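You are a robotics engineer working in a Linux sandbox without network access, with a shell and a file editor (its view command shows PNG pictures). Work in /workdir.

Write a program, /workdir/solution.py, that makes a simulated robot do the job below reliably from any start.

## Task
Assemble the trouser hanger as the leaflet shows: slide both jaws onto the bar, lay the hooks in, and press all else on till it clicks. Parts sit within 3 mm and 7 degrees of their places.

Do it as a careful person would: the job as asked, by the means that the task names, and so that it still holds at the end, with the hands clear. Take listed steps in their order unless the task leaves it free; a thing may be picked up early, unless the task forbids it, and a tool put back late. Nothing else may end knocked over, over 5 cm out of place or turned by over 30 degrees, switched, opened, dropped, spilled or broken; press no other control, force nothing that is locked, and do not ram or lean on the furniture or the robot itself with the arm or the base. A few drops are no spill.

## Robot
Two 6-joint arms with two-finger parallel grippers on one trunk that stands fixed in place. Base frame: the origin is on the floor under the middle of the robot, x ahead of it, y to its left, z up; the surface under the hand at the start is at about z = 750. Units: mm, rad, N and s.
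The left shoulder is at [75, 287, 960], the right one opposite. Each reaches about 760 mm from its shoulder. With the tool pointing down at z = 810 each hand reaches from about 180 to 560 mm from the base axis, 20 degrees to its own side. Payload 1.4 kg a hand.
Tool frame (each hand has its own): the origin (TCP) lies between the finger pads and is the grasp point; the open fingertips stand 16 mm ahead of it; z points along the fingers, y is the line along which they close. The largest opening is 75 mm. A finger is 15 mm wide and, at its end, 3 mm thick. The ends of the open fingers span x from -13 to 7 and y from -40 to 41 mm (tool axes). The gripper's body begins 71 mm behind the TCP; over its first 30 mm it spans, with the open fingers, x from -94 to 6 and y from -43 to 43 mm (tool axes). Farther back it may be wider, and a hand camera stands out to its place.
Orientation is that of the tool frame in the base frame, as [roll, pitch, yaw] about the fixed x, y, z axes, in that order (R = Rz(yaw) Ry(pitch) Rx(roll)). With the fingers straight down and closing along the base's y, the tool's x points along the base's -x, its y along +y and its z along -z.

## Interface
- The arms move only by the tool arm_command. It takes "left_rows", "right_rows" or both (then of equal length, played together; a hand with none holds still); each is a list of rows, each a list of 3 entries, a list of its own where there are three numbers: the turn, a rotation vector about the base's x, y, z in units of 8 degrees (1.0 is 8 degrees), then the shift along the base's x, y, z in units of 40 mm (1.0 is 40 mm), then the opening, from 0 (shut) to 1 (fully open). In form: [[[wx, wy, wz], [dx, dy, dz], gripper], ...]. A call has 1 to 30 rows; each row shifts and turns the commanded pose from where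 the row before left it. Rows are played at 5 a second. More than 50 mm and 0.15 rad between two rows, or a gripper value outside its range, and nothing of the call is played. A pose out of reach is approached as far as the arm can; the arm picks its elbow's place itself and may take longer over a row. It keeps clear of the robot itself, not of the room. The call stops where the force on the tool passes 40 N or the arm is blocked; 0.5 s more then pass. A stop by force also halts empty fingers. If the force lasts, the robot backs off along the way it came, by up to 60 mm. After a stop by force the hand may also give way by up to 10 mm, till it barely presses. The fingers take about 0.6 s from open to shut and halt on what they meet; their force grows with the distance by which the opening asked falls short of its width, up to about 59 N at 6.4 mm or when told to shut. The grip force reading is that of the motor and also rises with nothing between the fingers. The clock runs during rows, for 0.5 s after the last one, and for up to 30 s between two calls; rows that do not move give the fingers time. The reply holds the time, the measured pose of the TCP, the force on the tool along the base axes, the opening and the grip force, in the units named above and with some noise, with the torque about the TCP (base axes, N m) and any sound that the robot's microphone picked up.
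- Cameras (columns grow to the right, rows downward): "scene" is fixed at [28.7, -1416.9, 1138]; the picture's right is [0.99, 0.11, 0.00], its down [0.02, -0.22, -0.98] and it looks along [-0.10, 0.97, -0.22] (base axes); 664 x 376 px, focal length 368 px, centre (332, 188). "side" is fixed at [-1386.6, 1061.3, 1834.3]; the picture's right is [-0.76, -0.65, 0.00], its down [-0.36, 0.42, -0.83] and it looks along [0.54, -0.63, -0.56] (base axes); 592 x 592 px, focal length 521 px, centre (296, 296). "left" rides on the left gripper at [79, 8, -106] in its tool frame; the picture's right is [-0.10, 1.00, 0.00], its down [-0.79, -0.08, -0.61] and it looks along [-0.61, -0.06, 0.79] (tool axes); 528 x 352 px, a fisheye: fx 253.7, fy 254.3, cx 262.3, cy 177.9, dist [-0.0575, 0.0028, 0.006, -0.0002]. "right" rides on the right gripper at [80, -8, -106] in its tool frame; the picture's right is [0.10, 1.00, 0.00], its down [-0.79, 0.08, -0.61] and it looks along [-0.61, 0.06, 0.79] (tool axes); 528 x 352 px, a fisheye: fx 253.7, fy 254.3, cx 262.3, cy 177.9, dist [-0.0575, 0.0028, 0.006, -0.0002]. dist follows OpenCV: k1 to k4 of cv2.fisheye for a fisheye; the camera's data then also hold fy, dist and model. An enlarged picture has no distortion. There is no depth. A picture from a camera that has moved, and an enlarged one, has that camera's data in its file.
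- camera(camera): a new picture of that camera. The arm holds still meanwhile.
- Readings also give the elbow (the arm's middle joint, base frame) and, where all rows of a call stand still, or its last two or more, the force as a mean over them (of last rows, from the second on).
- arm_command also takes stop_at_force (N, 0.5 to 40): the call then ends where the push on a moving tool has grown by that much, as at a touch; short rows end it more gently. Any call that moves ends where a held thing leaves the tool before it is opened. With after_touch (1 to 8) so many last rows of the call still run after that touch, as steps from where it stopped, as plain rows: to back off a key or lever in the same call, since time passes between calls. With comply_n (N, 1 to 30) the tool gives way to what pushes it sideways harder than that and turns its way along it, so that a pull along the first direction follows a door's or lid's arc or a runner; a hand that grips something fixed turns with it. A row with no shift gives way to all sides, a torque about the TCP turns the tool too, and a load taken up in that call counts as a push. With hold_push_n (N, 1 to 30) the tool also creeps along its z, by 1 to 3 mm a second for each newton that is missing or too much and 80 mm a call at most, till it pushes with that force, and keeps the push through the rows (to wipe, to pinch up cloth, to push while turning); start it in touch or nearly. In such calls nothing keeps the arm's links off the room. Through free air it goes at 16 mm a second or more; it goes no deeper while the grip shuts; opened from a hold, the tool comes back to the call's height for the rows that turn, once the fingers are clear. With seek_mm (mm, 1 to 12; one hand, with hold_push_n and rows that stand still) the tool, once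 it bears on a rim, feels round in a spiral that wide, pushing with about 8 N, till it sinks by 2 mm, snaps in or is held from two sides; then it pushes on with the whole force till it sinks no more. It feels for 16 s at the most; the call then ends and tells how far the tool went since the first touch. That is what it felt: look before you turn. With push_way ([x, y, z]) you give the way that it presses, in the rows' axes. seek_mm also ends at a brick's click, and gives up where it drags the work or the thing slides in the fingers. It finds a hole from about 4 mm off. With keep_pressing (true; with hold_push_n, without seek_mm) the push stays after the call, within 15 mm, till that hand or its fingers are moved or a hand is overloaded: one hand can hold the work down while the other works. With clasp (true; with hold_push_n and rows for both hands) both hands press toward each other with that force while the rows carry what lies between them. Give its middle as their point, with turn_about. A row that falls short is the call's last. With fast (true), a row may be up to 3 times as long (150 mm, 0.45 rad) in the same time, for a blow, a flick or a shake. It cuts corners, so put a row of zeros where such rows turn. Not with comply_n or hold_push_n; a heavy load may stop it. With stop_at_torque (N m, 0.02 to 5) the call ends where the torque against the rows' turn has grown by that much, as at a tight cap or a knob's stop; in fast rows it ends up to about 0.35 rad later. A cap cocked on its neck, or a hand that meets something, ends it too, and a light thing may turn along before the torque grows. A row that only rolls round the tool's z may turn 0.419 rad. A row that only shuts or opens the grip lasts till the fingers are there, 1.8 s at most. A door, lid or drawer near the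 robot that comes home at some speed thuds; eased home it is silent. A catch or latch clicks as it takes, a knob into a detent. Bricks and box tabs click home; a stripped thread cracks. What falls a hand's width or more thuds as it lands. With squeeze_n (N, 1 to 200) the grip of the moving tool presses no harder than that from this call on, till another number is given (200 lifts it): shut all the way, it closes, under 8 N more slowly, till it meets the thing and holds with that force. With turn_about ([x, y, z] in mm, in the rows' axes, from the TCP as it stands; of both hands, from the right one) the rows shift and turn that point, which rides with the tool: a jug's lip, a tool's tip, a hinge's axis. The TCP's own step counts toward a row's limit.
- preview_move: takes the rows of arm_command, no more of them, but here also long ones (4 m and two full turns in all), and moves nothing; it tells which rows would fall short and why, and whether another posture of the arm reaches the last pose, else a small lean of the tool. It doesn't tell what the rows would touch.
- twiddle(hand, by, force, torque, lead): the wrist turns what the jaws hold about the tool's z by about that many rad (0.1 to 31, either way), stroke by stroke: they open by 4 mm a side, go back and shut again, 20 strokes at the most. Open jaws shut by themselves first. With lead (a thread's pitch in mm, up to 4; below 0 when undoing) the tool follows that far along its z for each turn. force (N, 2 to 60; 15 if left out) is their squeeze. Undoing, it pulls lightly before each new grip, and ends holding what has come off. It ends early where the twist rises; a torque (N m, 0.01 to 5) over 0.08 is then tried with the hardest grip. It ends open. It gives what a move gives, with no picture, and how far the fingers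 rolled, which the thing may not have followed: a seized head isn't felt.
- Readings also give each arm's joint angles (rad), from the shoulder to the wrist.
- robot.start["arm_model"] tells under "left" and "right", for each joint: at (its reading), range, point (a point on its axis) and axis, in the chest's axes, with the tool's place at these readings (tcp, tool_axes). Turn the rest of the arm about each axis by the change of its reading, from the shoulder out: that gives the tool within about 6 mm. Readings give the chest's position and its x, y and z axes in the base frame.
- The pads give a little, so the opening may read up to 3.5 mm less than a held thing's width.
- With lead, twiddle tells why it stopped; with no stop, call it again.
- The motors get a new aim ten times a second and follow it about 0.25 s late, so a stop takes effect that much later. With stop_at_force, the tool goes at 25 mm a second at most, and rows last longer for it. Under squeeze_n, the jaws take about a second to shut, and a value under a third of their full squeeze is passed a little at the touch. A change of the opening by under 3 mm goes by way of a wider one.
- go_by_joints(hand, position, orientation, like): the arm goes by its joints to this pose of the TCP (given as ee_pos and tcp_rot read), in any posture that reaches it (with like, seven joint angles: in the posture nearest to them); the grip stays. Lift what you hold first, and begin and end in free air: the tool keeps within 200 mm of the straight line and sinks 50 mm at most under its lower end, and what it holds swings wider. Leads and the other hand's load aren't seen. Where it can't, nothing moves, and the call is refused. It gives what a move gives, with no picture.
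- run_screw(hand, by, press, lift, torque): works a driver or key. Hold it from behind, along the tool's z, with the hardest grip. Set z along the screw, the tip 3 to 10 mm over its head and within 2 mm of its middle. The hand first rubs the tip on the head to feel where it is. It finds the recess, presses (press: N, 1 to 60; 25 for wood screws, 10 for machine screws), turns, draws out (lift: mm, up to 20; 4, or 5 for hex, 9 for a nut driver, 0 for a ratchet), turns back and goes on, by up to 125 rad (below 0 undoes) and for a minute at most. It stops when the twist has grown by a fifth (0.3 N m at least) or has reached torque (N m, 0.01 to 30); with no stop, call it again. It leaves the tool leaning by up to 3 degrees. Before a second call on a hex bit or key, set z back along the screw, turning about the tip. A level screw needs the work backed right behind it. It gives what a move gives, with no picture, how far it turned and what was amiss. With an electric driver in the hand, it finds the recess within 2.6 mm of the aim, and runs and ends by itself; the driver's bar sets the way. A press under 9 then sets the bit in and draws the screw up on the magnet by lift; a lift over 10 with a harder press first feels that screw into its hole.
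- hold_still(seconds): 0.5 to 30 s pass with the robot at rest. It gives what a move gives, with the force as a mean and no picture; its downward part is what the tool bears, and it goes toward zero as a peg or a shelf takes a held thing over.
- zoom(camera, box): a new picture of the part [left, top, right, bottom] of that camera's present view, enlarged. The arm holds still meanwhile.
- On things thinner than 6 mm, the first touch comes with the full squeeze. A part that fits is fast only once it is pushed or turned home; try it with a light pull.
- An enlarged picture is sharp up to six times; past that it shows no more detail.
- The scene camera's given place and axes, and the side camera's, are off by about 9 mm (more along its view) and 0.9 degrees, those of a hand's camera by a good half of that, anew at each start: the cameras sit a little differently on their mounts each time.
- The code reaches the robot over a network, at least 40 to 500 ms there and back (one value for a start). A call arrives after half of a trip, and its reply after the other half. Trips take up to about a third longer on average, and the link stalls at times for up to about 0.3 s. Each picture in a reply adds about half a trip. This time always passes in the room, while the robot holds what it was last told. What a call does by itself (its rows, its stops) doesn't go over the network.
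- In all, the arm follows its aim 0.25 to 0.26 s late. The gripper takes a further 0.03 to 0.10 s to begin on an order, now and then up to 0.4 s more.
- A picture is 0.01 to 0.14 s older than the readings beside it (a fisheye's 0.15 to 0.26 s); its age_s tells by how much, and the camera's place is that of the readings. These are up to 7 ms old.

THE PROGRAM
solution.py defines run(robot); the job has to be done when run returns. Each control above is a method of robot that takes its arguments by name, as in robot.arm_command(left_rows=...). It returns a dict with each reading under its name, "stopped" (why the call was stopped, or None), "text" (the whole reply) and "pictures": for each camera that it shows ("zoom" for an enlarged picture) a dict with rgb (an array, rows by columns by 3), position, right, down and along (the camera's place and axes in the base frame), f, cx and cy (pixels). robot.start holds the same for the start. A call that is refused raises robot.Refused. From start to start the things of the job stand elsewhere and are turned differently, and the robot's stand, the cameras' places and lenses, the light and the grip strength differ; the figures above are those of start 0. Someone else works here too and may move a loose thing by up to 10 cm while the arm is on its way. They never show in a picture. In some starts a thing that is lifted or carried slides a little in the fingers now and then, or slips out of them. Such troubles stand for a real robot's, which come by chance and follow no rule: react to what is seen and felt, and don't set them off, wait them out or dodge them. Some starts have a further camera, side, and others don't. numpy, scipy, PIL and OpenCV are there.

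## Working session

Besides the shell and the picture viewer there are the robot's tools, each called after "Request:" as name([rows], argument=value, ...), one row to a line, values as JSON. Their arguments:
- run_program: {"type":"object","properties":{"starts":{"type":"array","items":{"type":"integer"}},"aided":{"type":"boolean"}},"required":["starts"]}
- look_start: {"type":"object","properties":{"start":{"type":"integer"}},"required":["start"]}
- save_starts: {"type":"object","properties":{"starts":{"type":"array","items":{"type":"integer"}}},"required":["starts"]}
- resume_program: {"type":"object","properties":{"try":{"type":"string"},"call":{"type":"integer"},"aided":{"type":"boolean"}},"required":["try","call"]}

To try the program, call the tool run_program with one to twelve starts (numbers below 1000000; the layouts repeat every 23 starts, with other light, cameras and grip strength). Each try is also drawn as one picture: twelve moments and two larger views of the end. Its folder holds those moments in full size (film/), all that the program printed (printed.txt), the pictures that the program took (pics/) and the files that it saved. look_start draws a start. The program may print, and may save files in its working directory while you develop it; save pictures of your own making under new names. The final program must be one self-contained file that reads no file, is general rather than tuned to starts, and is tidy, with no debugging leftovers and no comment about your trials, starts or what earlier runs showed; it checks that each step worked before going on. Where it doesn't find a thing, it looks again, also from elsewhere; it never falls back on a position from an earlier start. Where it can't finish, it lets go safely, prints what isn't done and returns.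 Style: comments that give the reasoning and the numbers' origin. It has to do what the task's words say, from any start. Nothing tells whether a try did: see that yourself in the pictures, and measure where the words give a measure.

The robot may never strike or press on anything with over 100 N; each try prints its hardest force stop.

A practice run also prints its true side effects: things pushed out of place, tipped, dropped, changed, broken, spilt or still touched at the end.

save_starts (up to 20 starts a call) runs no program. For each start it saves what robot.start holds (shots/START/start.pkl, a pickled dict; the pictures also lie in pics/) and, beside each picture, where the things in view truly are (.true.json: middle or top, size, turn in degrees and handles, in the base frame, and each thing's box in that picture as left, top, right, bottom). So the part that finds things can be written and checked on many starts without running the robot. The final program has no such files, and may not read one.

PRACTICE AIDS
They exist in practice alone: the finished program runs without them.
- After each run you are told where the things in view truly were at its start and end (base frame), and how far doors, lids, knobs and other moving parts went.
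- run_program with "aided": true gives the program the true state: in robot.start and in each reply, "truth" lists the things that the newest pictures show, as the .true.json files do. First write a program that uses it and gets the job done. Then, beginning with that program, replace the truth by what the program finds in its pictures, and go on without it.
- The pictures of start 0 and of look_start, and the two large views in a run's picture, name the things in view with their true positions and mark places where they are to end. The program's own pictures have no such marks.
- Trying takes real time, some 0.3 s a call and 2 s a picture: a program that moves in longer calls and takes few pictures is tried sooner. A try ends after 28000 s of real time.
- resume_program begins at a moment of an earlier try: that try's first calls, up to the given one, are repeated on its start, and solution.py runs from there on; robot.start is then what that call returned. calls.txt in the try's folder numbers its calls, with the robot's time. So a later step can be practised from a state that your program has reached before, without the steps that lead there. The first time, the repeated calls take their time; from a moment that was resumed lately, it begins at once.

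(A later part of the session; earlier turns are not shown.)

```bash
cd /workdir; wc -l src/*.py dev/*.py; cat dev/dbg.py; cat dev/build.py; cat dev/lg
```

```text
    16 src/00_head.py
    63 src/10_geometry.py
   196 src/20_shapes.py
    30 src/25_kinds.py
   311 src/30_vision.py
   312 src/40_arm.py
   222 src/50_bench.py
    43 src/55_leaflet.py
   185 src/60_plan.py
   153 src/70_handling.py
   185 src/75_fitting.py
   121 src/80_job.py
    75 dev/L.py
    17 dev/armerr.py
    38 dev/base0.py
    46 dev/base1.py
     6 dev/build.py
    90 dev/dbg.py
     5 dev/head.py
    80 dev/kin.py
    20 dev/lay.py
    30 dev/lib.py
    41 dev/measure.py
    17 dev/measure2.py
    62 dev/models0.py
    14 dev/mont.py
     6 dev/ov.py
    23 dev/plansim.py
    12 dev/plot.py
     4 dev/show.py
    38 dev/t_collect.py
     1 dev/t_survey.py
    17 dev/track.py
   310 dev/vis.py
    19 dev/wide.py
  2808 total
# ---- development harness: logging, checkpoints (never part of the final program)
import pickle,time,os,sys,traceback,json
np.set_printoptions(precision=2, suppress=True, linewidth=220)
CFG=globals().get('CFG',{})
class Spy:
    def __init__(s,robot): s._r=robot; s.start=robot.start; s.n=0; s.t=robot.start['time_s']; s.truth=robot.start.get('truth'); s.Refused=robot.Refused; s.calls=[]; s.pics=0
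    def __getattr__(s,name):
        def f(**k):
            r=getattr(s._r,name)(**k); s.n+=1; s.t=r.get('time_s',s.t)
            if name in('zoom','camera'): s.pics+=1; s.truth=r.get('truth')
            s.calls.append((s.n,name,sys._getframe(2).f_code.co_name,k,{a:b for a,b in r.items() if a not in('pictures','text')}))
            extra=[a for a in r if a not in s.start and a!='truth' and 'joints allow' not in a and 'it has an f' not in a and 'mean force' not in a]
            extra=[a for a in extra if not a.startswith('stop')]
            if extra or r['stopped']: note('REPLY',{a:r[a] for a in extra},r['stopped'] or '')
            return r
        return f
SPY=None; FITS=[]
_LOG=open('log.txt','w') if 'OFFLINE' not in globals() else sys.stdout
def note(*a): print(f'[{SPY.n} p{SPY.pics} {SPY.t:.0f}s]',*[np.round(x,2) if isinstance(x,float) else x for x in a],flush=True,file=_LOG)
_NAMES={id(k.shape):k.name for k in KINDS}
_TN={'frame':'white hanger frame','large hook':'large grey hook','small hook':'small grey hook','jaw':'blue hanger jaw','neck cover':'white neck cover','button':'red size button','pad':'black grip pad','lever':'white hanger lever','spring':'wide steel spring','end stop':'grey end stop'}
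_fit=fit
def fit(view,body,others,slack,pivot=None,**k):
    T0=body.T.copy(); r=_fit(view,body,others,slack,pivot,**k); who=sys._getframe(1).f_code.co_name
    if who not in('find',) and id(body.shape) in _NAMES:
        d=inv(T0)@body.T; pv=body.shape.middle if pivot is None else np.asarray(pivot,float)
        FITS.append(dict(pic=SPY.pics,call=SPY.n,who=who,name=_NAMES[id(body.shape)],view=view.T.copy(),T0=T0,T=body.T.copy(),share=r.share,others=[(_NAMES.get(id(o.shape)) or float(2*np.abs(o.shape.pieces[0][:,1]).min()),o.T.copy()) for o in others if o is not body]))
        if r.count==0 and who=='sight_hanger': pass
        elif r.share<0.7 or np.linalg.norm(apply(d,pv)-pv)>1.5 or np.linalg.norm(rotvec(d[:3,:3]))>0.035: note('   fit',who,_NAMES[id(body.shape)],f'{r.share:.2f}/{r.count}',apply(d,pv)-pv,np.degrees(rotvec(d[:3,:3])).round(1))
    return r
_ff=find_fingertips
def find_fingertips(arm):
    global fit
    keep,fit=fit,_fit
    try: r=_ff(arm)
    finally: fit=keep
    note('fingers',arm.side,float(r[0]),(r[1]@inv(arm.stated_mount))[:3,3]); return r
def _show(a):
    if isinstance(a,Option): return f'<{a.grip.arm.side} hold{tuple(np.round(a.grip.hold[:5],0).tolist())} lean {a.grip.lean} cost {a.cost:.1f} at {a.T[:2,3].round()} {np.degrees(yaw_of(a.T)):.0f}>'
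    if isinstance(a,Arm): return a.side
    return str(a)
def _trace(cls,name):
    f=getattr(cls,name)
    def g(self,*a,**k): note('>>',name,*map(_show,a)); return f(self,*a,**k)
    setattr(cls,name,g)
for _n in('pick','put','insert','slide_on','set_aside','move_frame','drag','look_for','push_home','push_jaw','right','inspect'):
    if hasattr(Job,_n): _trace(Job,_n)
class _P(pickle.Pickler):
    def persistent_id(s,o):
        if isinstance(o,Spy): return 'robot'
        if isinstance(o,Kind): return 'k'+o.name
        if isinstance(o,Shape) and id(o) in _NAMES: return 's'+_NAMES[id(o)]
        if isinstance(o,type) and globals().get(o.__name__) is o: return 'c'+o.__name__
class _U(pickle.Unpickler):
    def persistent_load(s,i):
        if i=='robot': return SPY
        if i[0]=='c': return globals()[i[1:]]
        k=next(k for k in KINDS if k.name==i[1:]); return k if i[0]=='k' else k.shape
def checkpoint(job):
    import gzip
    with gzip.open(f'ck_{SPY.t:.1f}.pkl','wb',1) as f: _P(f).dump((SPY.n,job))
    note('CHECKPOINT call',SPY.n,'cpu',round(time.process_time()))
def load_checkpoint(f):
    import gzip
    n,job=_U(gzip.open(f,'rb')).load()
    for old,new in zip(job.seats,[s for st in leaflet_steps() for s in st]):
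        old.__dict__.update({k:v for k,v in new.__dict__.items() if k not in('part','on','clicked') or k not in old.__dict__})
    return n,job
_advance=Job.advance
def _adv(self,seat): checkpoint(self); note('==== advance',str(seat)); return _advance(self,seat)
Job.advance=_adv
def show_parts(job):
    for p in job.bench.parts: note('   part',str(p),p.centre,round(np.degrees(yaw_of(p.T))))
def run(robot):
    global SPY
    import glob
    SPY=Spy(robot); t0=time.time()
    try:
        if SPY.t>0:
            fs=glob.glob(f'/workdir/runs/{CFG["resume"]}/ck_*.pkl'); f=min(fs,key=lambda f:abs(float(f.split('ck_')[1][:-4])-SPY.t)); print('resume',f,SPY.t)
            SPY.n,job=load_checkpoint(f)
        else:
            job=Job(SPY); job.survey(); show_parts(job); note('missing',[k.name for k in job.bench.missing()])
        main(job)
    except Exception: print(traceback.format_exc()[-900:])
    finally:
        pickle.dump(dict(fits=FITS,calls=SPY.calls,start={k:v for k,v in robot.start.items()}),open('data.pkl','wb')); print('real',round(time.time()-t0),'cpu',round(time.process_time()))
def main(job): job.assemble(); checkpoint(job)
def _sb(self,*a): Exception.__init__(self,*a); note('SETBACK',*a)
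Setback.__init__=_sb
import sys,glob
src='\n\n'.join(open(f).read() for f in sorted(glob.glob('/workdir/src/*.py')))
cfg=dict(a.split('=') for a in sys.argv[1:] if '=' in a)
if cfg: src+=f'\nCFG={cfg!r}\n'
for extra in [a for a in sys.argv[1:] if '=' not in a]: src+='\n\n'+open(f'/workdir/dev/{extra}.py').read()
open('/workdir/solution.py','w').write(src); compile(src,'solution.py','exec'); print(len(src.splitlines()),'lines')
#!/bin/bash
grep -v "CHECKPOINT\|==== \|aligned?\|set_aside\|>> put" /workdir/runs/$1/log.txt | sed 's/hold([^)]*) //; s/ [0-9]*s\]/]/' | cut -c1-170
```

```bash
cd /workdir; cat src/00_head.py src/10_geometry.py src/20_shapes.py src/25_kinds.py
```

```text
"""Assembles the trouser hanger with two soft arms and their hand cameras.

Units are mm, rad, N and s unless a name says otherwise.  A pose is a 4 x 4 matrix.
"""
import collections
import functools
import itertools
import math

import cv2
import numpy as np
from scipy.spatial import ConvexHull
from scipy.spatial.transform import Rotation

TABLE = 750.0  # height of the bench; the arms are calibrated against this plane
UP = np.array([0.0, 0.0, 1.0])
# --------------------------------------------------------------------------------------
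# Poses
# --------------------------------------------------------------------------------------

def unit(v):
    v = np.asarray(v, float)
    return v / np.linalg.norm(v, axis=-1, keepdims=True)


def wrap(angle, period=2 * np.pi):
    return (angle + period / 2) % period - period / 2


def rot(vector):
    return cv2.Rodrigues(np.asarray(vector, float))[0]


def rotvec(R):
    return Rotation.from_matrix(R).as_rotvec()


def pose(R=None, p=(0, 0, 0)):
    T = np.eye(4)
    if R is not None:
        T[:3, :3] = R
    T[:3, 3] = p
    return T


def shift(x=0.0, y=0.0, z=0.0):
    return pose(p=(x, y, z))


def flat(x, y, yaw):
    """Pose of something that lies level on the bench."""
    return pose(rot(yaw * UP), (x, y, TABLE))


def inv(T):
    return pose(T[:3, :3].T, -T[:3, :3].T @ T[:3, 3])


def apply(T, points):
    return np.asarray(points, float) @ T[:3, :3].T + T[:3, 3]


def yaw_of(T):
    return math.atan2(T[1, 0] - T[0, 1], T[0, 0] + T[1, 1])


def motion(pivot, change):
    """The rigid motion that shifts `pivot` by change[:3] and turns about it by change[3:]."""
    R = rot(change[3:])
    return pose(R, pivot + np.asarray(change[:3]) - R @ pivot)


def turned(T, pivot, angle):
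    """Pose T turned about the vertical through `pivot`."""
    return motion(pivot, [0, 0, 0, 0, 0, angle]) @ T


def skew(v):
    return np.array([[0, -v[2], v[1]], [v[2], 0, -v[0]], [-v[1], v[0], 0]])
# --------------------------------------------------------------------------------------
# Shapes: every part is a union of convex pieces, each given by its corners
# --------------------------------------------------------------------------------------

def rect(x0, x1, y0, y1, z):
    return [(x0, y0, z), (x1, y0, z), (x1, y1, z), (x0, y1, z)]


def box(x0, x1, y0, y1, z0, z1):
    return rect(x0, x1, y0, y1, z0) + rect(x0, x1, y0, y1, z1)


def prism(outline, z0, z1):
    return [(x, y, z) for z in (z0, z1) for x, y in outline]


def circle(x, y, radius, z, corners=16):
    return [(x + radius * math.cos(a), y + radius * math.sin(a), z)
            for a in np.arange(corners) * 2 * np.pi / corners]


def arc(y, radius, first_degree, last_degree, count):
    return [(radius * math.cos(a), y + radius * math.sin(a))
            for a in np.radians(np.linspace(first_degree, last_degree, count))]


def pair(points, axis=0):
    """A piece and its mirror image."""
    return [np.array(points, float), np.array(points, float) * np.where(np.arange(3) == axis, -1, 1)]


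def band(line, width, height):
    """The pieces of a bent band with round ends."""
    line = np.array(line, float)
    side = unit(np.gradient(line, axis=0))[:, ::-1] * [1, -1] * width / 2
    return ([prism([*(line + side)[k:k + 2], *(line - side)[k:k + 2]], 0, height) for k in range(len(line) - 1)]
            + [circle(*end, width / 2, 0) + circle(*end, width / 2, height) for end in line[[0, -1]]])


class Shape:
    """A solid with points strewn along its edges.  `holes` are rims drawn on upper faces."""

    def __init__(self, colour, pieces, holes=(), fillet=0.0, spacing=1.0):
        self.colour, self.fillet = colour, fillet
        self.pieces = [np.array(p, float) for p in pieces]
        self.corners = np.vstack(self.pieces)
        self.low, self.high = self.corners.min(axis=0), self.corners.max(axis=0)
        self.middle = (self.low + self.high) / 2
        self.radius = np.linalg.norm(self.corners - self.middle, axis=1).max()
        planes, edges = [], []
        for piece in self.pieces:
            hull = ConvexHull(piece)
            planes.append(np.unique(hull.equations.round(5), axis=0))
            for i, neighbours in enumerate(hull.neighbors):
                for j in neighbours[neighbours > i]:
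                    n1, n2 = hull.equations[i, :3], hull.equations[j, :3]
                    if n1 @ n2 < 0.9995:
                        edges.append((*piece[np.intersect1d(hull.simplices[i], hull.simplices[j])], n1, n2, False))
        for hole in map(np.array, holes):
            edges += [(a, b, UP, unit(hole.mean(axis=0) - (a + b) / 2), True)
                      for a, b in zip(hole, np.roll(hole, 1, axis=0))]
        self.planes = np.vstack(planes).astype(np.float32)
        self.first_plane = np.cumsum([0] + [len(p) for p in planes[:-1]])
        samples = []
        for a, b, n1, n2, is_hole in edges:
            count = max(1, round(np.linalg.norm(b - a) / spacing))
            samples += [(*(a + (b - a) * (k + 0.5) / count), *(b - a), *n1, *n2, is_hole) for k in range(count)]
        points, along, n1, n2, is_hole = np.split(np.array(samples), [3, 6, 9, 12], axis=1)
        # Where a face runs on into a neighbouring piece there is no edge to be seen.
        cosine = np.sum(n1 * n2, axis=1, keepdims=True)
        real = np.ones(len(points), bool)
        for face, other in ((n1, n2), (n2, n1)):
            real &= self.distance(points + 0.2 * unit(other - cosine * face) - 0.1 * face) > 0
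        real |= is_hole[:, 0] > 0
        self.points, self.along, self.n1, self.n2, self.cosine = (
            a[real] for a in (points, unit(along), n1, n2, cosine))

    def distance(self, points):
        """A lower bound of each point's distance from the solid; negative inside."""
        height = points.astype(np.float32) @ self.planes[:, :3].T + self.planes[:, 3]
        return np.maximum.reduceat(height, self.first_plane, axis=1).min(axis=1)

    def hides(self, points, eye, grow):
        """Whether the solid, grown by `grow`, cuts the line from each point to the eye."""
        height = points.astype(np.float32) @ self.planes[:, :3].T + (self.planes[:, 3] - np.float32(grow))
        rate = (eye - points).astype(np.float32) @ self.planes[:, :3].T
        rate[np.abs(rate) < 1e-9] = 1e-9
        cut = -height / rate
        enter = np.maximum.reduceat(np.where(rate < 0, cut, 0), self.first_plane, axis=1)
        leave = np.minimum.reduceat(np.where(rate > 0, cut, 1), self.first_plane, axis=1)
        return (np.maximum(enter, 0) < leave).any(axis=1)

    def edges(self, eye):
        """Edge points that face the eye, with their outward direction across the line of sight."""
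        sight = unit(eye - self.points)
        f1, f2 = np.sum(sight * self.n1, axis=1), np.sum(sight * self.n2, axis=1)
        across = np.cross(sight, self.along)
        length = np.linalg.norm(across, axis=1, keepdims=True) + 1e-9
        corner = (self.n1 + self.n2) / (1 + self.cosine)
        across *= np.where(np.sum(across * corner, axis=1, keepdims=True) < 0, -1, 1) / length
        outline = np.minimum(f1, f2) < 0
        rounded = self.points + self.fillet * (np.where(outline[:, None], across, unit(corner)) - corner)
        keep = (np.maximum(f1, f2) > 0) & (outline | (self.cosine[:, 0] < 0.85)) & (length[:, 0] > 0.3)
        return [a[keep] for a in (self.points, rounded, across, self.along, outline)]


# All sizes below were measured by fitting the pieces to enlarged pictures of the parts.  Each part has the
# axes that the frame has in the finished hanger (x along the bar, y towards the large hook), and z = 0 where
# it stands on the bench.

def frame_shape():
    top, floor = 11.83, 2.35
    hub = pair(prism([(7.35, -20), (14.09, -20), (51.9, -8.03), (51.9, 8.03), (14.09, 13), (7.35, 13)], 0, top))
    slot = [box(-7.35, 7.35, -20, 8.33, 0, floor), box(-7.35, 7.35, 8.33, 14.08, 0, top)]
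    neck = (pair(box(7.34, 14.09, 13, 22.35, 0, top)) + pair(box(3.86, 14.09, 22.35, 44.07, 0, top))
            + pair(box(14.09, 17, 41.15, 44.07, 0, top)) + [box(-7.34, 7.34, 14.08, 44.07, 0, floor)])
    bar = (pair(box(51.9, 90, -8.03, 8.03, 2.3, 9.7))
           + pair(box(90, 160, -6.04, 6.04, 3.55, 8.53) + [(166, y, z) for y in (-3.3, 3.3) for z in (4.8, 7.2)]))
    post = [circle(0, 0, 2.5, floor) + circle(0, 0, 2.5, 16.5) + circle(0, 0, 1.74, 19.05)]
    return Shape("white", hub + slot + neck + bar + post, pair(circle(155, 0, 2.5, 8.53)), fillet=0.28)


def large_hook_shape():
    line = [(0, 50.55), (0.08, 53.7), (1.78, 58.2), (5.53, 62.7), (11.5, 66.9), (17.15, 71.2)]
    return Shape("grey", band(line + arc(88, 24, -33, 195, 20), 8.15, 10.45)
                 + [box(-3.47, 3.47, 22.1, 50.55, 3.8, 10.45), box(-6.96, 6.96, 14.5, 22.1, 3.8, 10.45)])


def small_hook_shape():
    line = [(0.11, -26), (-2.03, -30), (-7.19, -34)] + arc(-46, 14, 142, 380, 16)
    shank = [box(-6.95, 6.95, -20.65, 7.9, 2.55, 10.93), box(-6.95, 6.95, -27.94, -20.65, 0, 10.93)]
    return Shape("grey", band(line, 8.14, 10.93) + shank, [circle(0, 0, 3.1, 10.93)])


def jaw_shape():
    tunnel = pair(box(-18, 18, 6.6, 10, 2.5, 9.1), axis=1) + [box(-18, 18, -10, 10, 9.1, 11.6)]
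    hinge = pair(box(13.2, 18, -4, 4, 11.6, 19.8) + rect(14.75, 18, -2.2, 2.2, 22.6))
    pocket = pair(box(11.55, 13.95, -59.55, -44.45, 2.5, 5)) + [
        box(-13.95, 13.95, y0, y1, 2.5, 5) for y0, y1 in ((-44.45, -42), (-62, -59.55))]
    plate_and_ridge = [box(-18, 18, -62, 30, 0, 2.5), box(-11.95, 11.95, -2.5, 2.5, 11.6, 14.6)]
    return Shape("blue", plate_and_ridge + tunnel + hinge + pocket, pair(rect(12.33, 15.08, -30.66, -17.34, 2.5)))


def lever_shape():
    halves = ([(9.94, 30.1), (17, 22.1), (17, 4.64)], [(12.6, 4.64), (12.6, -4.64)], [(17, -4.64), (17, -12.05)],
              [(12.6, -12.05), (12.6, -33.85)], [(12.6, -33.85), (17, -41.8), (17, -57.75), (12.8, -61.9)])
    return Shape("white", [np.vstack(pair(prism(half, 3.9, 7.6))) for half in halves])


def spring_shape():
    outer = [(14.3, 0), (14.3, 17.4), (13.6, 19.5), (6.8, 20.8), (0, 20.85)]
    inner = [(13.1, 0), (13.1, 16.9), (12.7, 18.4), (6.7, 19.6), (0, 19.65)]
    return Shape("steel", [piece for k in range(4) for piece in pair(
        [(x, y, z) for x, z in outer[k:k + 2] + inner[k:k + 2] for y in (-6, 6)])])


def cover_shape():
    legs = pair(box(14.45, 17.5, -13.47, 13.47, 2.2, 10.75) + rect(15.8, 17.5, -13.47, 13.47, 0))
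    return Shape("white", [box(-17.5, 17.5, -13.47, 13.47, 10.75, 13)] + legs, fillet=0.22)


def stop_shape():
    legs = pair(box(-8, 8, 6.4, 9.8, 2, 9) + rect(-8, 8, 8, 9.8, 0), axis=1)
    return Shape("grey", [box(-8, 8, -9.8, 9.8, 9, 14.3)] + legs, fillet=0.3)


def pad_shape():
    return Shape("black", [box(-11, 11, -7, 7, 1.2, 7.7) + rect(-10, 10, -6, 6, 0)], fillet=0.1)


def button_shape():
    return Shape("red", [circle(0, 0, 11, 0, 48) + circle(0, 0, 11, 9.75, 48)], fillet=0.4)


# The hand, in the tool's axes.  Finger sections, measured in the other hand's pictures:
# z, x of the slanting front edge, thickness at the straight back edge (x = 6) and at the front edge.
FINGER = [(16, -5.8, 2.5, 2.5), (-4, -23, 5.7, 6.5), (-24, -41, 11, 18.5), (-44, -65.5, 19.2, 26.7), (-71, -94, 26, 30)]
TIP = np.array([0.0, 0.0, 16.0])  # the point between the ends of the fingers


def finger_pieces(width, sections):
    rings = [[(6, width / 2, z), (front, width / 2, z), (6, width / 2 + back_t, z), (front, width / 2 + front_t, z)]
             for z, front, back_t, front_t in sections]
    return [piece for a, b in zip(rings, rings[1:]) for piece in pair(a + b, axis=1)]


@functools.lru_cache(maxsize=None)
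def hand_shape(width):
    return Shape("black", finger_pieces(width, FINGER) + [box(-98, 8, -64, 64, -85, -71)], spacing=20)


def fingertips_shape(width):
    """The last 14 mm of the fingers, with the rounded corner that the hand's camera sees as their point."""
    face = [(4.2, 16, 2.5), (6, 14, 2.8), (-5.8, 16, 2.5), (6, 2, 4.5), (-17.8, 2, 5)]
    return Shape("black", pair([(x, width / 2 + y, z) for x, z, thick in face for y in (0, thick)], axis=1),
                 fillet=0.6, spacing=0.3)
# --------------------------------------------------------------------------------------
# The kinds of part, and how each can be gripped
# --------------------------------------------------------------------------------------

# A hold, in the part's axes: the middle of the faces that are pinched, the height of the fingers' lowest
# point, the direction in which they close (degrees from x), and whether it leaves room to seat the part.
Hold = collections.namedtuple("Hold", "x y z closing width seats", defaults=[False])
# `period` is the turn, in degrees, after which the part looks and fits the same.
Kind = collections.namedtuple("Kind", "name shape period holds")


def ring_holds(y, radius, band_degrees):
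    across = [Hold(0, y, 3, closing, 2 * radius + 8, closing == 0) for closing in (0, -18, -36)]
    return across + [Hold(*arc(y, radius, degrees, degrees, 1)[0], 3, degrees, 8) for degrees in band_degrees]


FRAME = Kind("frame", frame_shape(), 360, [Hold(0, 27, 3, 0, 28)] + [Hold(x, 0, 3, 90, 16) for x in (-68, 68)])
SMALL_HOOK = Kind("small hook", small_hook_shape(), 360, ring_holds(-46, 14, ()) + [Hold(0, -10, 3, 0, 14)])
LARGE_HOOK = Kind("large hook", large_hook_shape(), 360,
                  ring_holds(88, 24, range(30, 180, 30)) + [Hold(0, 37, 3, 0, 7)])
BUTTON = Kind("button", button_shape(), 15, [Hold(0, 0, 3.5, 0, 22, True)])
COVER = Kind("neck cover", cover_shape(), 180, [Hold(0, 0, 4.5, 0, 35, True), Hold(0, 0, 4.5, 90, 27)])
JAW = Kind("jaw", jaw_shape(), 360, [Hold(0, 0, 11.5, 0, 36, True), Hold(0, 0, 5, 90, 20)])
PAD = Kind("pad", pad_shape(), 180, [Hold(0, 0, 3.3, 0, 22, True), Hold(0, 0, 2.5, 90, 14, False)])
STOP = Kind("end stop", stop_shape(), 180, [Hold(0, 0, 5, 90, 20, True), Hold(0, 0, 5, 0, 16)])
LEVER = Kind("lever", lever_shape(), 360,
             [Hold(0, -25, 2, 0, 25, True), Hold(0, 13, 2, 0, 34), Hold(0, -50, 2, 0, 34)])
SPRING = Kind("spring", spring_shape(), 180, [Hold(0, 0, 12, 0, 29, True), Hold(0, 0, 10, 90, 12)])
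KINDS = [FRAME, SMALL_HOOK, LARGE_HOOK, BUTTON, COVER, JAW, PAD, STOP, LEVER, SPRING]
TWINS = [JAW, PAD, STOP, LEVER, SPRING]
```

```bash
cd /workdir; cat src/30_vision.py
```

```text
# --------------------------------------------------------------------------------------
# Vision: a part is located by laying its edges on the edges in a picture
# --------------------------------------------------------------------------------------

class View:
    """A picture, taken with the camera at pose T."""

    def __init__(self, picture, T):
        self.T = T
        self.rgb = np.asarray(picture["rgb"])
        self.size = np.array(self.rgb.shape[1::-1])
        self.focal = np.array([picture["f"], picture.get("fy", picture["f"])], float)
        self.centre = np.array([picture["cx"], picture["cy"]], float)
        self.dist = np.array(picture["dist"], float) if picture.get("model") == "fisheye" else None

    def image(self):
        return cv2.GaussianBlur(self.rgb.astype(np.float32), (0, 0), 0.8)

    @property
    def eye(self):
        return self.T[:3, 3]

    def project(self, points):
        v = (np.asarray(points, float) - self.eye) @ self.T[:3, :3]
        if self.dist is None:
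            return v[..., :2] / np.maximum(v[..., 2:], 1e-3) * self.focal + self.centre
        off = np.hypot(v[..., :1], v[..., 1:2]) + 1e-9
        angle = np.minimum(np.arctan2(off, v[..., 2:]), 1.7)
        return v[..., :2] / off * angle * np.polyval([*self.dist[::-1], 1], angle ** 2) * self.focal + self.centre

    def on_plane(self, pixels, height):
        """Where the pixels' rays meet a level plane; rays that miss it end far away."""
        v = (np.asarray(pixels, float) - self.centre) / self.focal
        if self.dist is not None:
            v = cv2.fisheye.undistortPoints(v.reshape(-1, 1, 2), np.eye(3), self.dist).reshape(-1, 2)
        rays = np.c_[v, np.ones(len(v))] @ self.T[:3, :3].T
        return self.eye + rays * (height - self.eye[2]) / np.minimum(rays[:, 2:], -0.02)

    def inside(self, pixels):
        ok = ((pixels > 3) & (pixels < self.size - 3)).all(axis=-1)
        if self.dist is not None:  # the fisheye's picture is black beyond about 1 rad
            ok &= np.linalg.norm((pixels - self.centre) / self.focal, axis=-1) < 1.0
        return ok

    def sample(self, pixels):
        return cv2.remap(self.image, (pixels - 0.5).astype(np.float32), None, cv2.INTER_LINEAR,
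                         borderMode=cv2.BORDER_REPLICATE)

    def silhouette(self, bodies, grow):
        mask = np.zeros(self.size[::-1], np.uint8)
        for body in bodies:
            for piece in body.shape.pieces:
                # Midpoints let the hull follow the lines that the fisheye bends.
                points = (piece[:, None] + piece).reshape(-1, 3) / 2 if len(piece) <= 8 else piece
                pixels = np.clip(self.project(apply(body.T, points)), -5000, 5000).astype(np.int32)
                cv2.fillConvexPoly(mask, cv2.convexHull(pixels), 1)
        return cv2.dilate(mask, np.ones((2 * grow + 1,) * 2, np.uint8)) > 0


class Body:
    """A shape at a pose.  With a carrier it keeps its pose relative to that and moves along."""

    def __init__(self, shape, T):
        self.shape, self.carrier, self.local = shape, None, T

    @property
    def T(self):
        return self.local if self.carrier is None else self.carrier.T @ self.local

    @T.setter
    def T(self, T):
        self.local = T if self.carrier is None else inv(self.carrier.T) @ T

    @property
    def centre(self):
        return apply(self.T, self.shape.middle)

    def ride_on(self, carrier):
        T = self.T
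        self.carrier = carrier
        self.T = T


def ramp(value, zero, one):
    return np.clip((value - zero) / (one - zero), 0, 1)


def likeness(rgb, colour):
    """0 to 1.  The green mat has about half as much red as green; white, grey and black have as much."""
    r, g, b = (rgb[..., i] + 6.0 for i in range(3))
    if colour == "mat":
        return ramp(r / g, 0.84, 0.68) * (1 - likeness(rgb, "blue"))
    if colour == "blue":  # in a bright picture its blue is clipped, and it pales
        return np.maximum(ramp(b / g, 1.14, 1.3), ramp(b, 195, 225) * ramp(b - r, 45, 70) * ramp(b - g, 3, 16))
    if colour == "red":
        return ramp(r / g, 1.2, 1.6)
    neutral = ramp(r / g, 0.68, 0.84) * ramp(r / g, 1.7, 1.4)
    return 0.6 + 0.4 * neutral if colour == "steel" else neutral  # steel also mirrors what is around it


Edges = collections.namedtuple("Edges", "points across along outline")


def visible_edges(view, body, others, most):
    """At most about `most` edge points of the body that neither it nor the others hide."""
    T = body.T
    points, rounded, across, along, outline = body.shape.edges(apply(inv(T), view.eye))
    keep = np.flatnonzero(view.inside(view.project(apply(T, points))))
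    keep = keep[::max(1, round(len(keep) / most))]
    world = apply(T, points[keep])
    sight = unit(view.eye - world)
    seen = np.ones(len(keep), bool)
    for other in [o for o in others if o is not body] + [body]:
        offset = other.centre - view.eye
        near = seen & (offset @ offset - (sight @ offset) ** 2 < (other.shape.radius + 1) ** 2)
        if near.any():
            back = inv(other.T)
            seen[near] = ~other.shape.hides(apply(back, world[near]), apply(back, view.eye),
                                            -0.05 if other is body else 0.4)
    keep = keep[seen]
    return Edges(apply(T, rounded[keep]), across[keep] @ T[:3, :3].T, along[keep] @ T[:3, :3].T, outline[keep])


def tone(rgb):
    """The square root evens out the grain between dark and bright faces."""
    return np.sqrt(rgb + 10) * 20


def match_edges(view, edges, colour, reach):
    """For each edge point: how far outward the picture's edge lies, how clear it is, and its noise."""
    pixels = view.project(edges.points)
    step = view.project(edges.points + 0.1 * edges.across) - pixels
    per_mm = np.linalg.norm(step, axis=1) * 10
    side = unit(view.project(edges.points + 0.1 * edges.along) - pixels) * np.clip(0.3 * np.median(per_mm), 0.7, 2.5)
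    span = np.clip(reach * np.median(per_mm), 1.5, 40)
    offsets = np.arange(-int(span) - 3, int(span) + 4)
    line = pixels[:, None] + offsets[:, None] * unit(step)[:, None]
    profile = sum(view.sample(line + k * side[:, None]) for k in (-1, 0, 1)) / 3
    tones = tone(profile)
    slope = np.linalg.norm(tones[:, 2:] - tones[:, :-2], axis=2) / 2
    before, here, after = slope[:, :-2], slope[:, 1:-1], slope[:, 2:]
    peak = (here >= before) & (here > after) & (here > 2.5)
    place = offsets[2:-2] + 0.5 * (before - after) / np.minimum(before - 2 * here + after, -1e-6)
    like = likeness(profile, colour)
    inner, outer = like[:, :-4], like[:, 4:]
    right_colours = inner * np.where(edges.outline[:, None], 1 - 0.4 * outer, outer)
    clarity = peak * (0.15 + 0.85 * right_colours) * here / (here + 8)
    best = np.arange(len(pixels)), np.argmax(clarity * np.exp(-(offsets[2:-2] / span) ** 2), axis=1)
    noise = np.hypot(0.08, 0.35 / per_mm) * np.where(edges.outline, 1, 1.6)  # the model's and the pixels' share
    return np.where(clarity[best] > 0, place[best], 0) / per_mm, clarity[best], noise


Fit = collections.namedtuple("Fit", "share count")


def fit(view, body, others, slack, pivot=None, reaches=(2, 1.2, 0.7, 0.4, 0.4), riders=()):
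    """Moves the body, with the `riders` that it carries, onto its edges in the picture, in ever narrower searches.

    `slack` is how far its pose may be off: mm along and degrees about its own axes, at `pivot`.
    Returns the share of the edge points in sight that found their edge, and how many were in sight.
    """
    pivot = body.shape.middle if pivot is None else np.asarray(pivot, float)
    prior = 1 / np.r_[slack[:3], np.radians(slack[3:])] ** 2
    total = np.zeros(6)
    for reach in reaches:
        matches = []
        for member in (body, *riders):
            edges = visible_edges(view, member, others, 250 if reach > 1 else 500)
            if len(edges.points) >= 12:
                matches.append((*edges, *match_edges(view, edges, member.shape.colour, reach)))
        if not matches:
            return Fit(0.0, 0)
        points, across, _, outline, offset, clarity, noise = map(np.concatenate, zip(*matches))
        across = across @ body.T[:3, :3]
        J = np.c_[across, np.cross(apply(inv(body.T), points) - pivot, across)]
        change = np.zeros(6)
        for softness in (0.8, 0.5, 0.3, 0.2):
            width = np.maximum(softness * reach, 1.5 * noise)
            weight = clarity / (1 + ((offset - J @ change) / width) ** 2) ** 2 / (noise ** 2 + (0.1 * reach) ** 2)
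            weight /= 6  # neighbouring points share their errors
            H = (J.T * weight) @ J + np.diag(prior)
            change = np.linalg.solve(H, J.T @ (weight * offset) - prior * total)
        total += change
        body.T = body.T @ motion(pivot, change)
    found = (clarity > 0.15) & (np.abs(offset - J @ change) < 3 * noise)
    # Edges between two faces of one colour are often too faint to see, so they count for less.
    return Fit(np.average(found, weights=np.where(outline, 1, 0.4)), len(found))


def search(view, body, others, reach, degrees=(0,), pivot=None, per_mm=1.6):
    """Tries all level shifts up to `reach` at the given turns.  Returns (score, pose) for each turn."""
    centre = body.centre if pivot is None else apply(body.T, pivot)
    scale = view.focal[0] / np.linalg.norm(centre - view.eye)
    shrink = min(1.0, per_mm / scale)
    small = cv2.resize(view.image, None, fx=shrink, fy=shrink, interpolation=cv2.INTER_AREA)
    like = likeness(small, body.shape.colour).astype(np.float32)
    gx, gy, lx, ly = (cv2.Sobel(a, cv2.CV_32F, *d) / 8 for a in (tone(small), like) for d in ((1, 0), (0, 1)))
    xx, xy, yy = (np.sum(a * b, axis=2) for a, b in ((gx, gx), (gx, gy), (gy, gy)))
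    kernel = np.ones((3, 3), np.uint8)
    near_colour = 0.3 + 0.7 * cv2.dilate(like, kernel)
    half = int(reach * scale * shrink) + 1
    maps = []  # for each of 16 outward directions: how well each pixel would do as such an edge
    for c, s in ((math.cos(a), math.sin(a)) for a in np.arange(16) * np.pi / 8):
        square = np.maximum(xx * (c * c) + xy * (2 * c * s) + yy * (s * s), 0)
        slope = np.sqrt(square)
        score = (square / (xx + yy + 1e-6)) ** 2 * slope / (slope + 6) * near_colour
        score *= 0.7 + np.clip(-2 * (lx * c + ly * s), -0.6, 0.3)
        maps.append(np.pad(cv2.GaussianBlur(cv2.dilate(score, kernel), (0, 0), 0.8), half + 1, constant_values=0.1))
    pixels_per_shift = (view.project(centre + np.eye(3)[:2]) - view.project(centre)).T * shrink
    others = [o for o in others if o is not body]
    results = []
    for turn in np.radians(degrees):
        trial = Body(body.shape, turned(body.T, centre, turn))
        edges = visible_edges(view, trial, others, 160)
        if len(edges.points) < 12:
            results.append((0.0, trial.T))
            continue
        pixels = view.project(edges.points)
        normal = (view.project(edges.points + 0.1 * edges.along) - pixels)[:, ::-1] * [1, -1]
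        normal *= np.sign(np.sum(normal * (view.project(edges.points + 0.1 * edges.across) - pixels), axis=1))[:, None]
        directions = np.round(np.arctan2(normal[:, 1], normal[:, 0]) * 8 / np.pi).astype(int) % 16
        weights = np.where(edges.outline, 1.0, 0.4).astype(np.float32)
        votes = np.zeros((2 * half + 1,) * 2, np.float32)
        for (x, y), k, weight in zip((pixels * shrink).astype(int) + 1, directions, weights):
            votes += weight * maps[k][y:y + 2 * half + 1, x:x + 2 * half + 1]
        y, x = np.unravel_index(np.argmax(votes), votes.shape)
        step = np.linalg.solve(pixels_per_shift, [x - half, y - half])
        results.append((votes[y, x] / weights.sum(), shift(*step) @ trial.T))
    return results


def best_of(results):
    return max(results, key=lambda result: result[0])


def blobs(view, known):
    """Patches of a wide picture that are neither mat nor a known body: (colour, bench points) for each."""
    rows, columns = np.indices(view.size[::-1])
    pixels = np.stack([columns, rows], axis=-1) + 0.5
    free = view.inside(pixels) & ~view.silhouette(known, 3)
    for colour in ("white", "blue", "red"):  # "white" also takes grey, black and steel
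        count, labels, stats, _ = cv2.connectedComponentsWithStats(
            (free & (likeness(view.image, colour) > 0.5)).astype(np.uint8))
        for label in range(1, count):
            if 20 < stats[label, cv2.CC_STAT_AREA] < 25000:
                mask = (labels == label).astype(np.uint8)
                rim = max(cv2.findContours(mask, cv2.RETR_EXTERNAL, cv2.CHAIN_APPROX_NONE)[0], key=len)[:, 0]
                yield colour, view.on_plane(rim + 0.5, TABLE + 8)


def enclosing_ball(patch):
    (x, y), radius = cv2.minEnclosingCircle(patch[:, :2].astype(np.float32))
    return np.array([x, y, patch[0, 2]]), radius


def share_in_sight(view, body, others):
    """How much of the body is in the picture and not behind one of the others."""
    points = apply(body.T, body.shape.points[::len(body.shape.points) // 60])
    seen = view.inside(view.project(points))
    for other in others:
        if other is not body:
            seen &= ~other.shape.hides(apply(inv(other.T), points), apply(inv(other.T), view.eye), -0.5)
    return seen.mean()


def has_its_shade(view, body, others):
    """Against the mat's green, black is about 0.6 times as bright, grey 1.6, steel 1.9 and white 2.3."""
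    low, high = dict(black=(0, 1.05), grey=(1.05, 9), steel=(0.9, 9), white=(1.3, 9)).get(body.shape.colour, (0, 9))
    green = view.image[::2, ::2, 1]
    own = green[(view.silhouette([body], 0) & ~view.silhouette(others, 2))[::2, ::2]]
    mat = green[likeness(view.image[::2, ::2], "mat") > 0.9]
    return len(own) > 0 and len(mat) > 0 and low < np.percentile(own, 75) / np.median(mat) < high


def find(view, kind, centre, reach, others):
    """The best poses of one kind near `centre`, at any turn, as (share of edges found, body)."""
    shape = kind.shape
    start = Body(shape, flat(*centre[:2], 0) @ shift(*-shape.middle[:2]))
    coarse = 6 / shape.radius ** 0.6  # so coarse that a turn of 5 degrees moves no edge by much over a pixel
    results = search(view, start, others, reach, range(0, kind.period, 10), per_mm=coarse)
    scores = np.array([score for score, _ in results])
    peaks = (scores >= np.roll(scores, 1)) & (scores >= np.roll(scores, -1)) & (scores > max(0.8 * scores.max(), 0.33))
    found = []
    for i in [i for i in np.argsort(-scores) if peaks[i]][:3]:
        body = Body(shape, results[i][1])
        body.T = best_of(search(view, body, others, 2 + shape.radius / 25, (-5, -2.5, 0, 2.5, 5), None, 1.5 * coarse))[1]
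        reaches = [r for r in (9, 7, 5, 4, 3) if r < shape.radius / 10] + [3, 2, 1.5, 1, 0.6, 0.5]
        share = fit(view, body, others, [30, 30, 25, 3, 3, 10], reaches=reaches).share
        if (share > 0.55 and abs(body.T[2, 3] - TABLE) < 35 and share_in_sight(view, body, others) > 0.55
                and has_its_shade(view, body, others)):
            found.append((share, body))
    return found


def recognise(view, colour, patch, others):
    """The part in a patch as (share of edges found, kind, pose), or None."""
    centre, radius = enclosing_ball(patch)
    found = []
    for kind in KINDS:
        size = kind.shape.radius
        if (kind.shape.colour if kind.shape.colour in ("blue", "red") else "white") == colour \
                and 0.55 * size < radius < 1.3 * size + 10:
            for share, body in find(view, kind, centre, 8 + size / 4, others):
                # A mere corner of something larger can find most of a small part's edges.
                fills_patch = (np.linalg.norm(view.project(patch) - view.project(body.centre), axis=1).max()
                               < np.linalg.norm(view.project(apply(body.T, kind.shape.corners))
                                                - view.project(body.centre), axis=1).max() * (1 + 5 / size))
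                if share > (0.65 if fills_patch else 0.85):
                    found.append((share, kind, body.T))
    return best_of(found) if found else None
```

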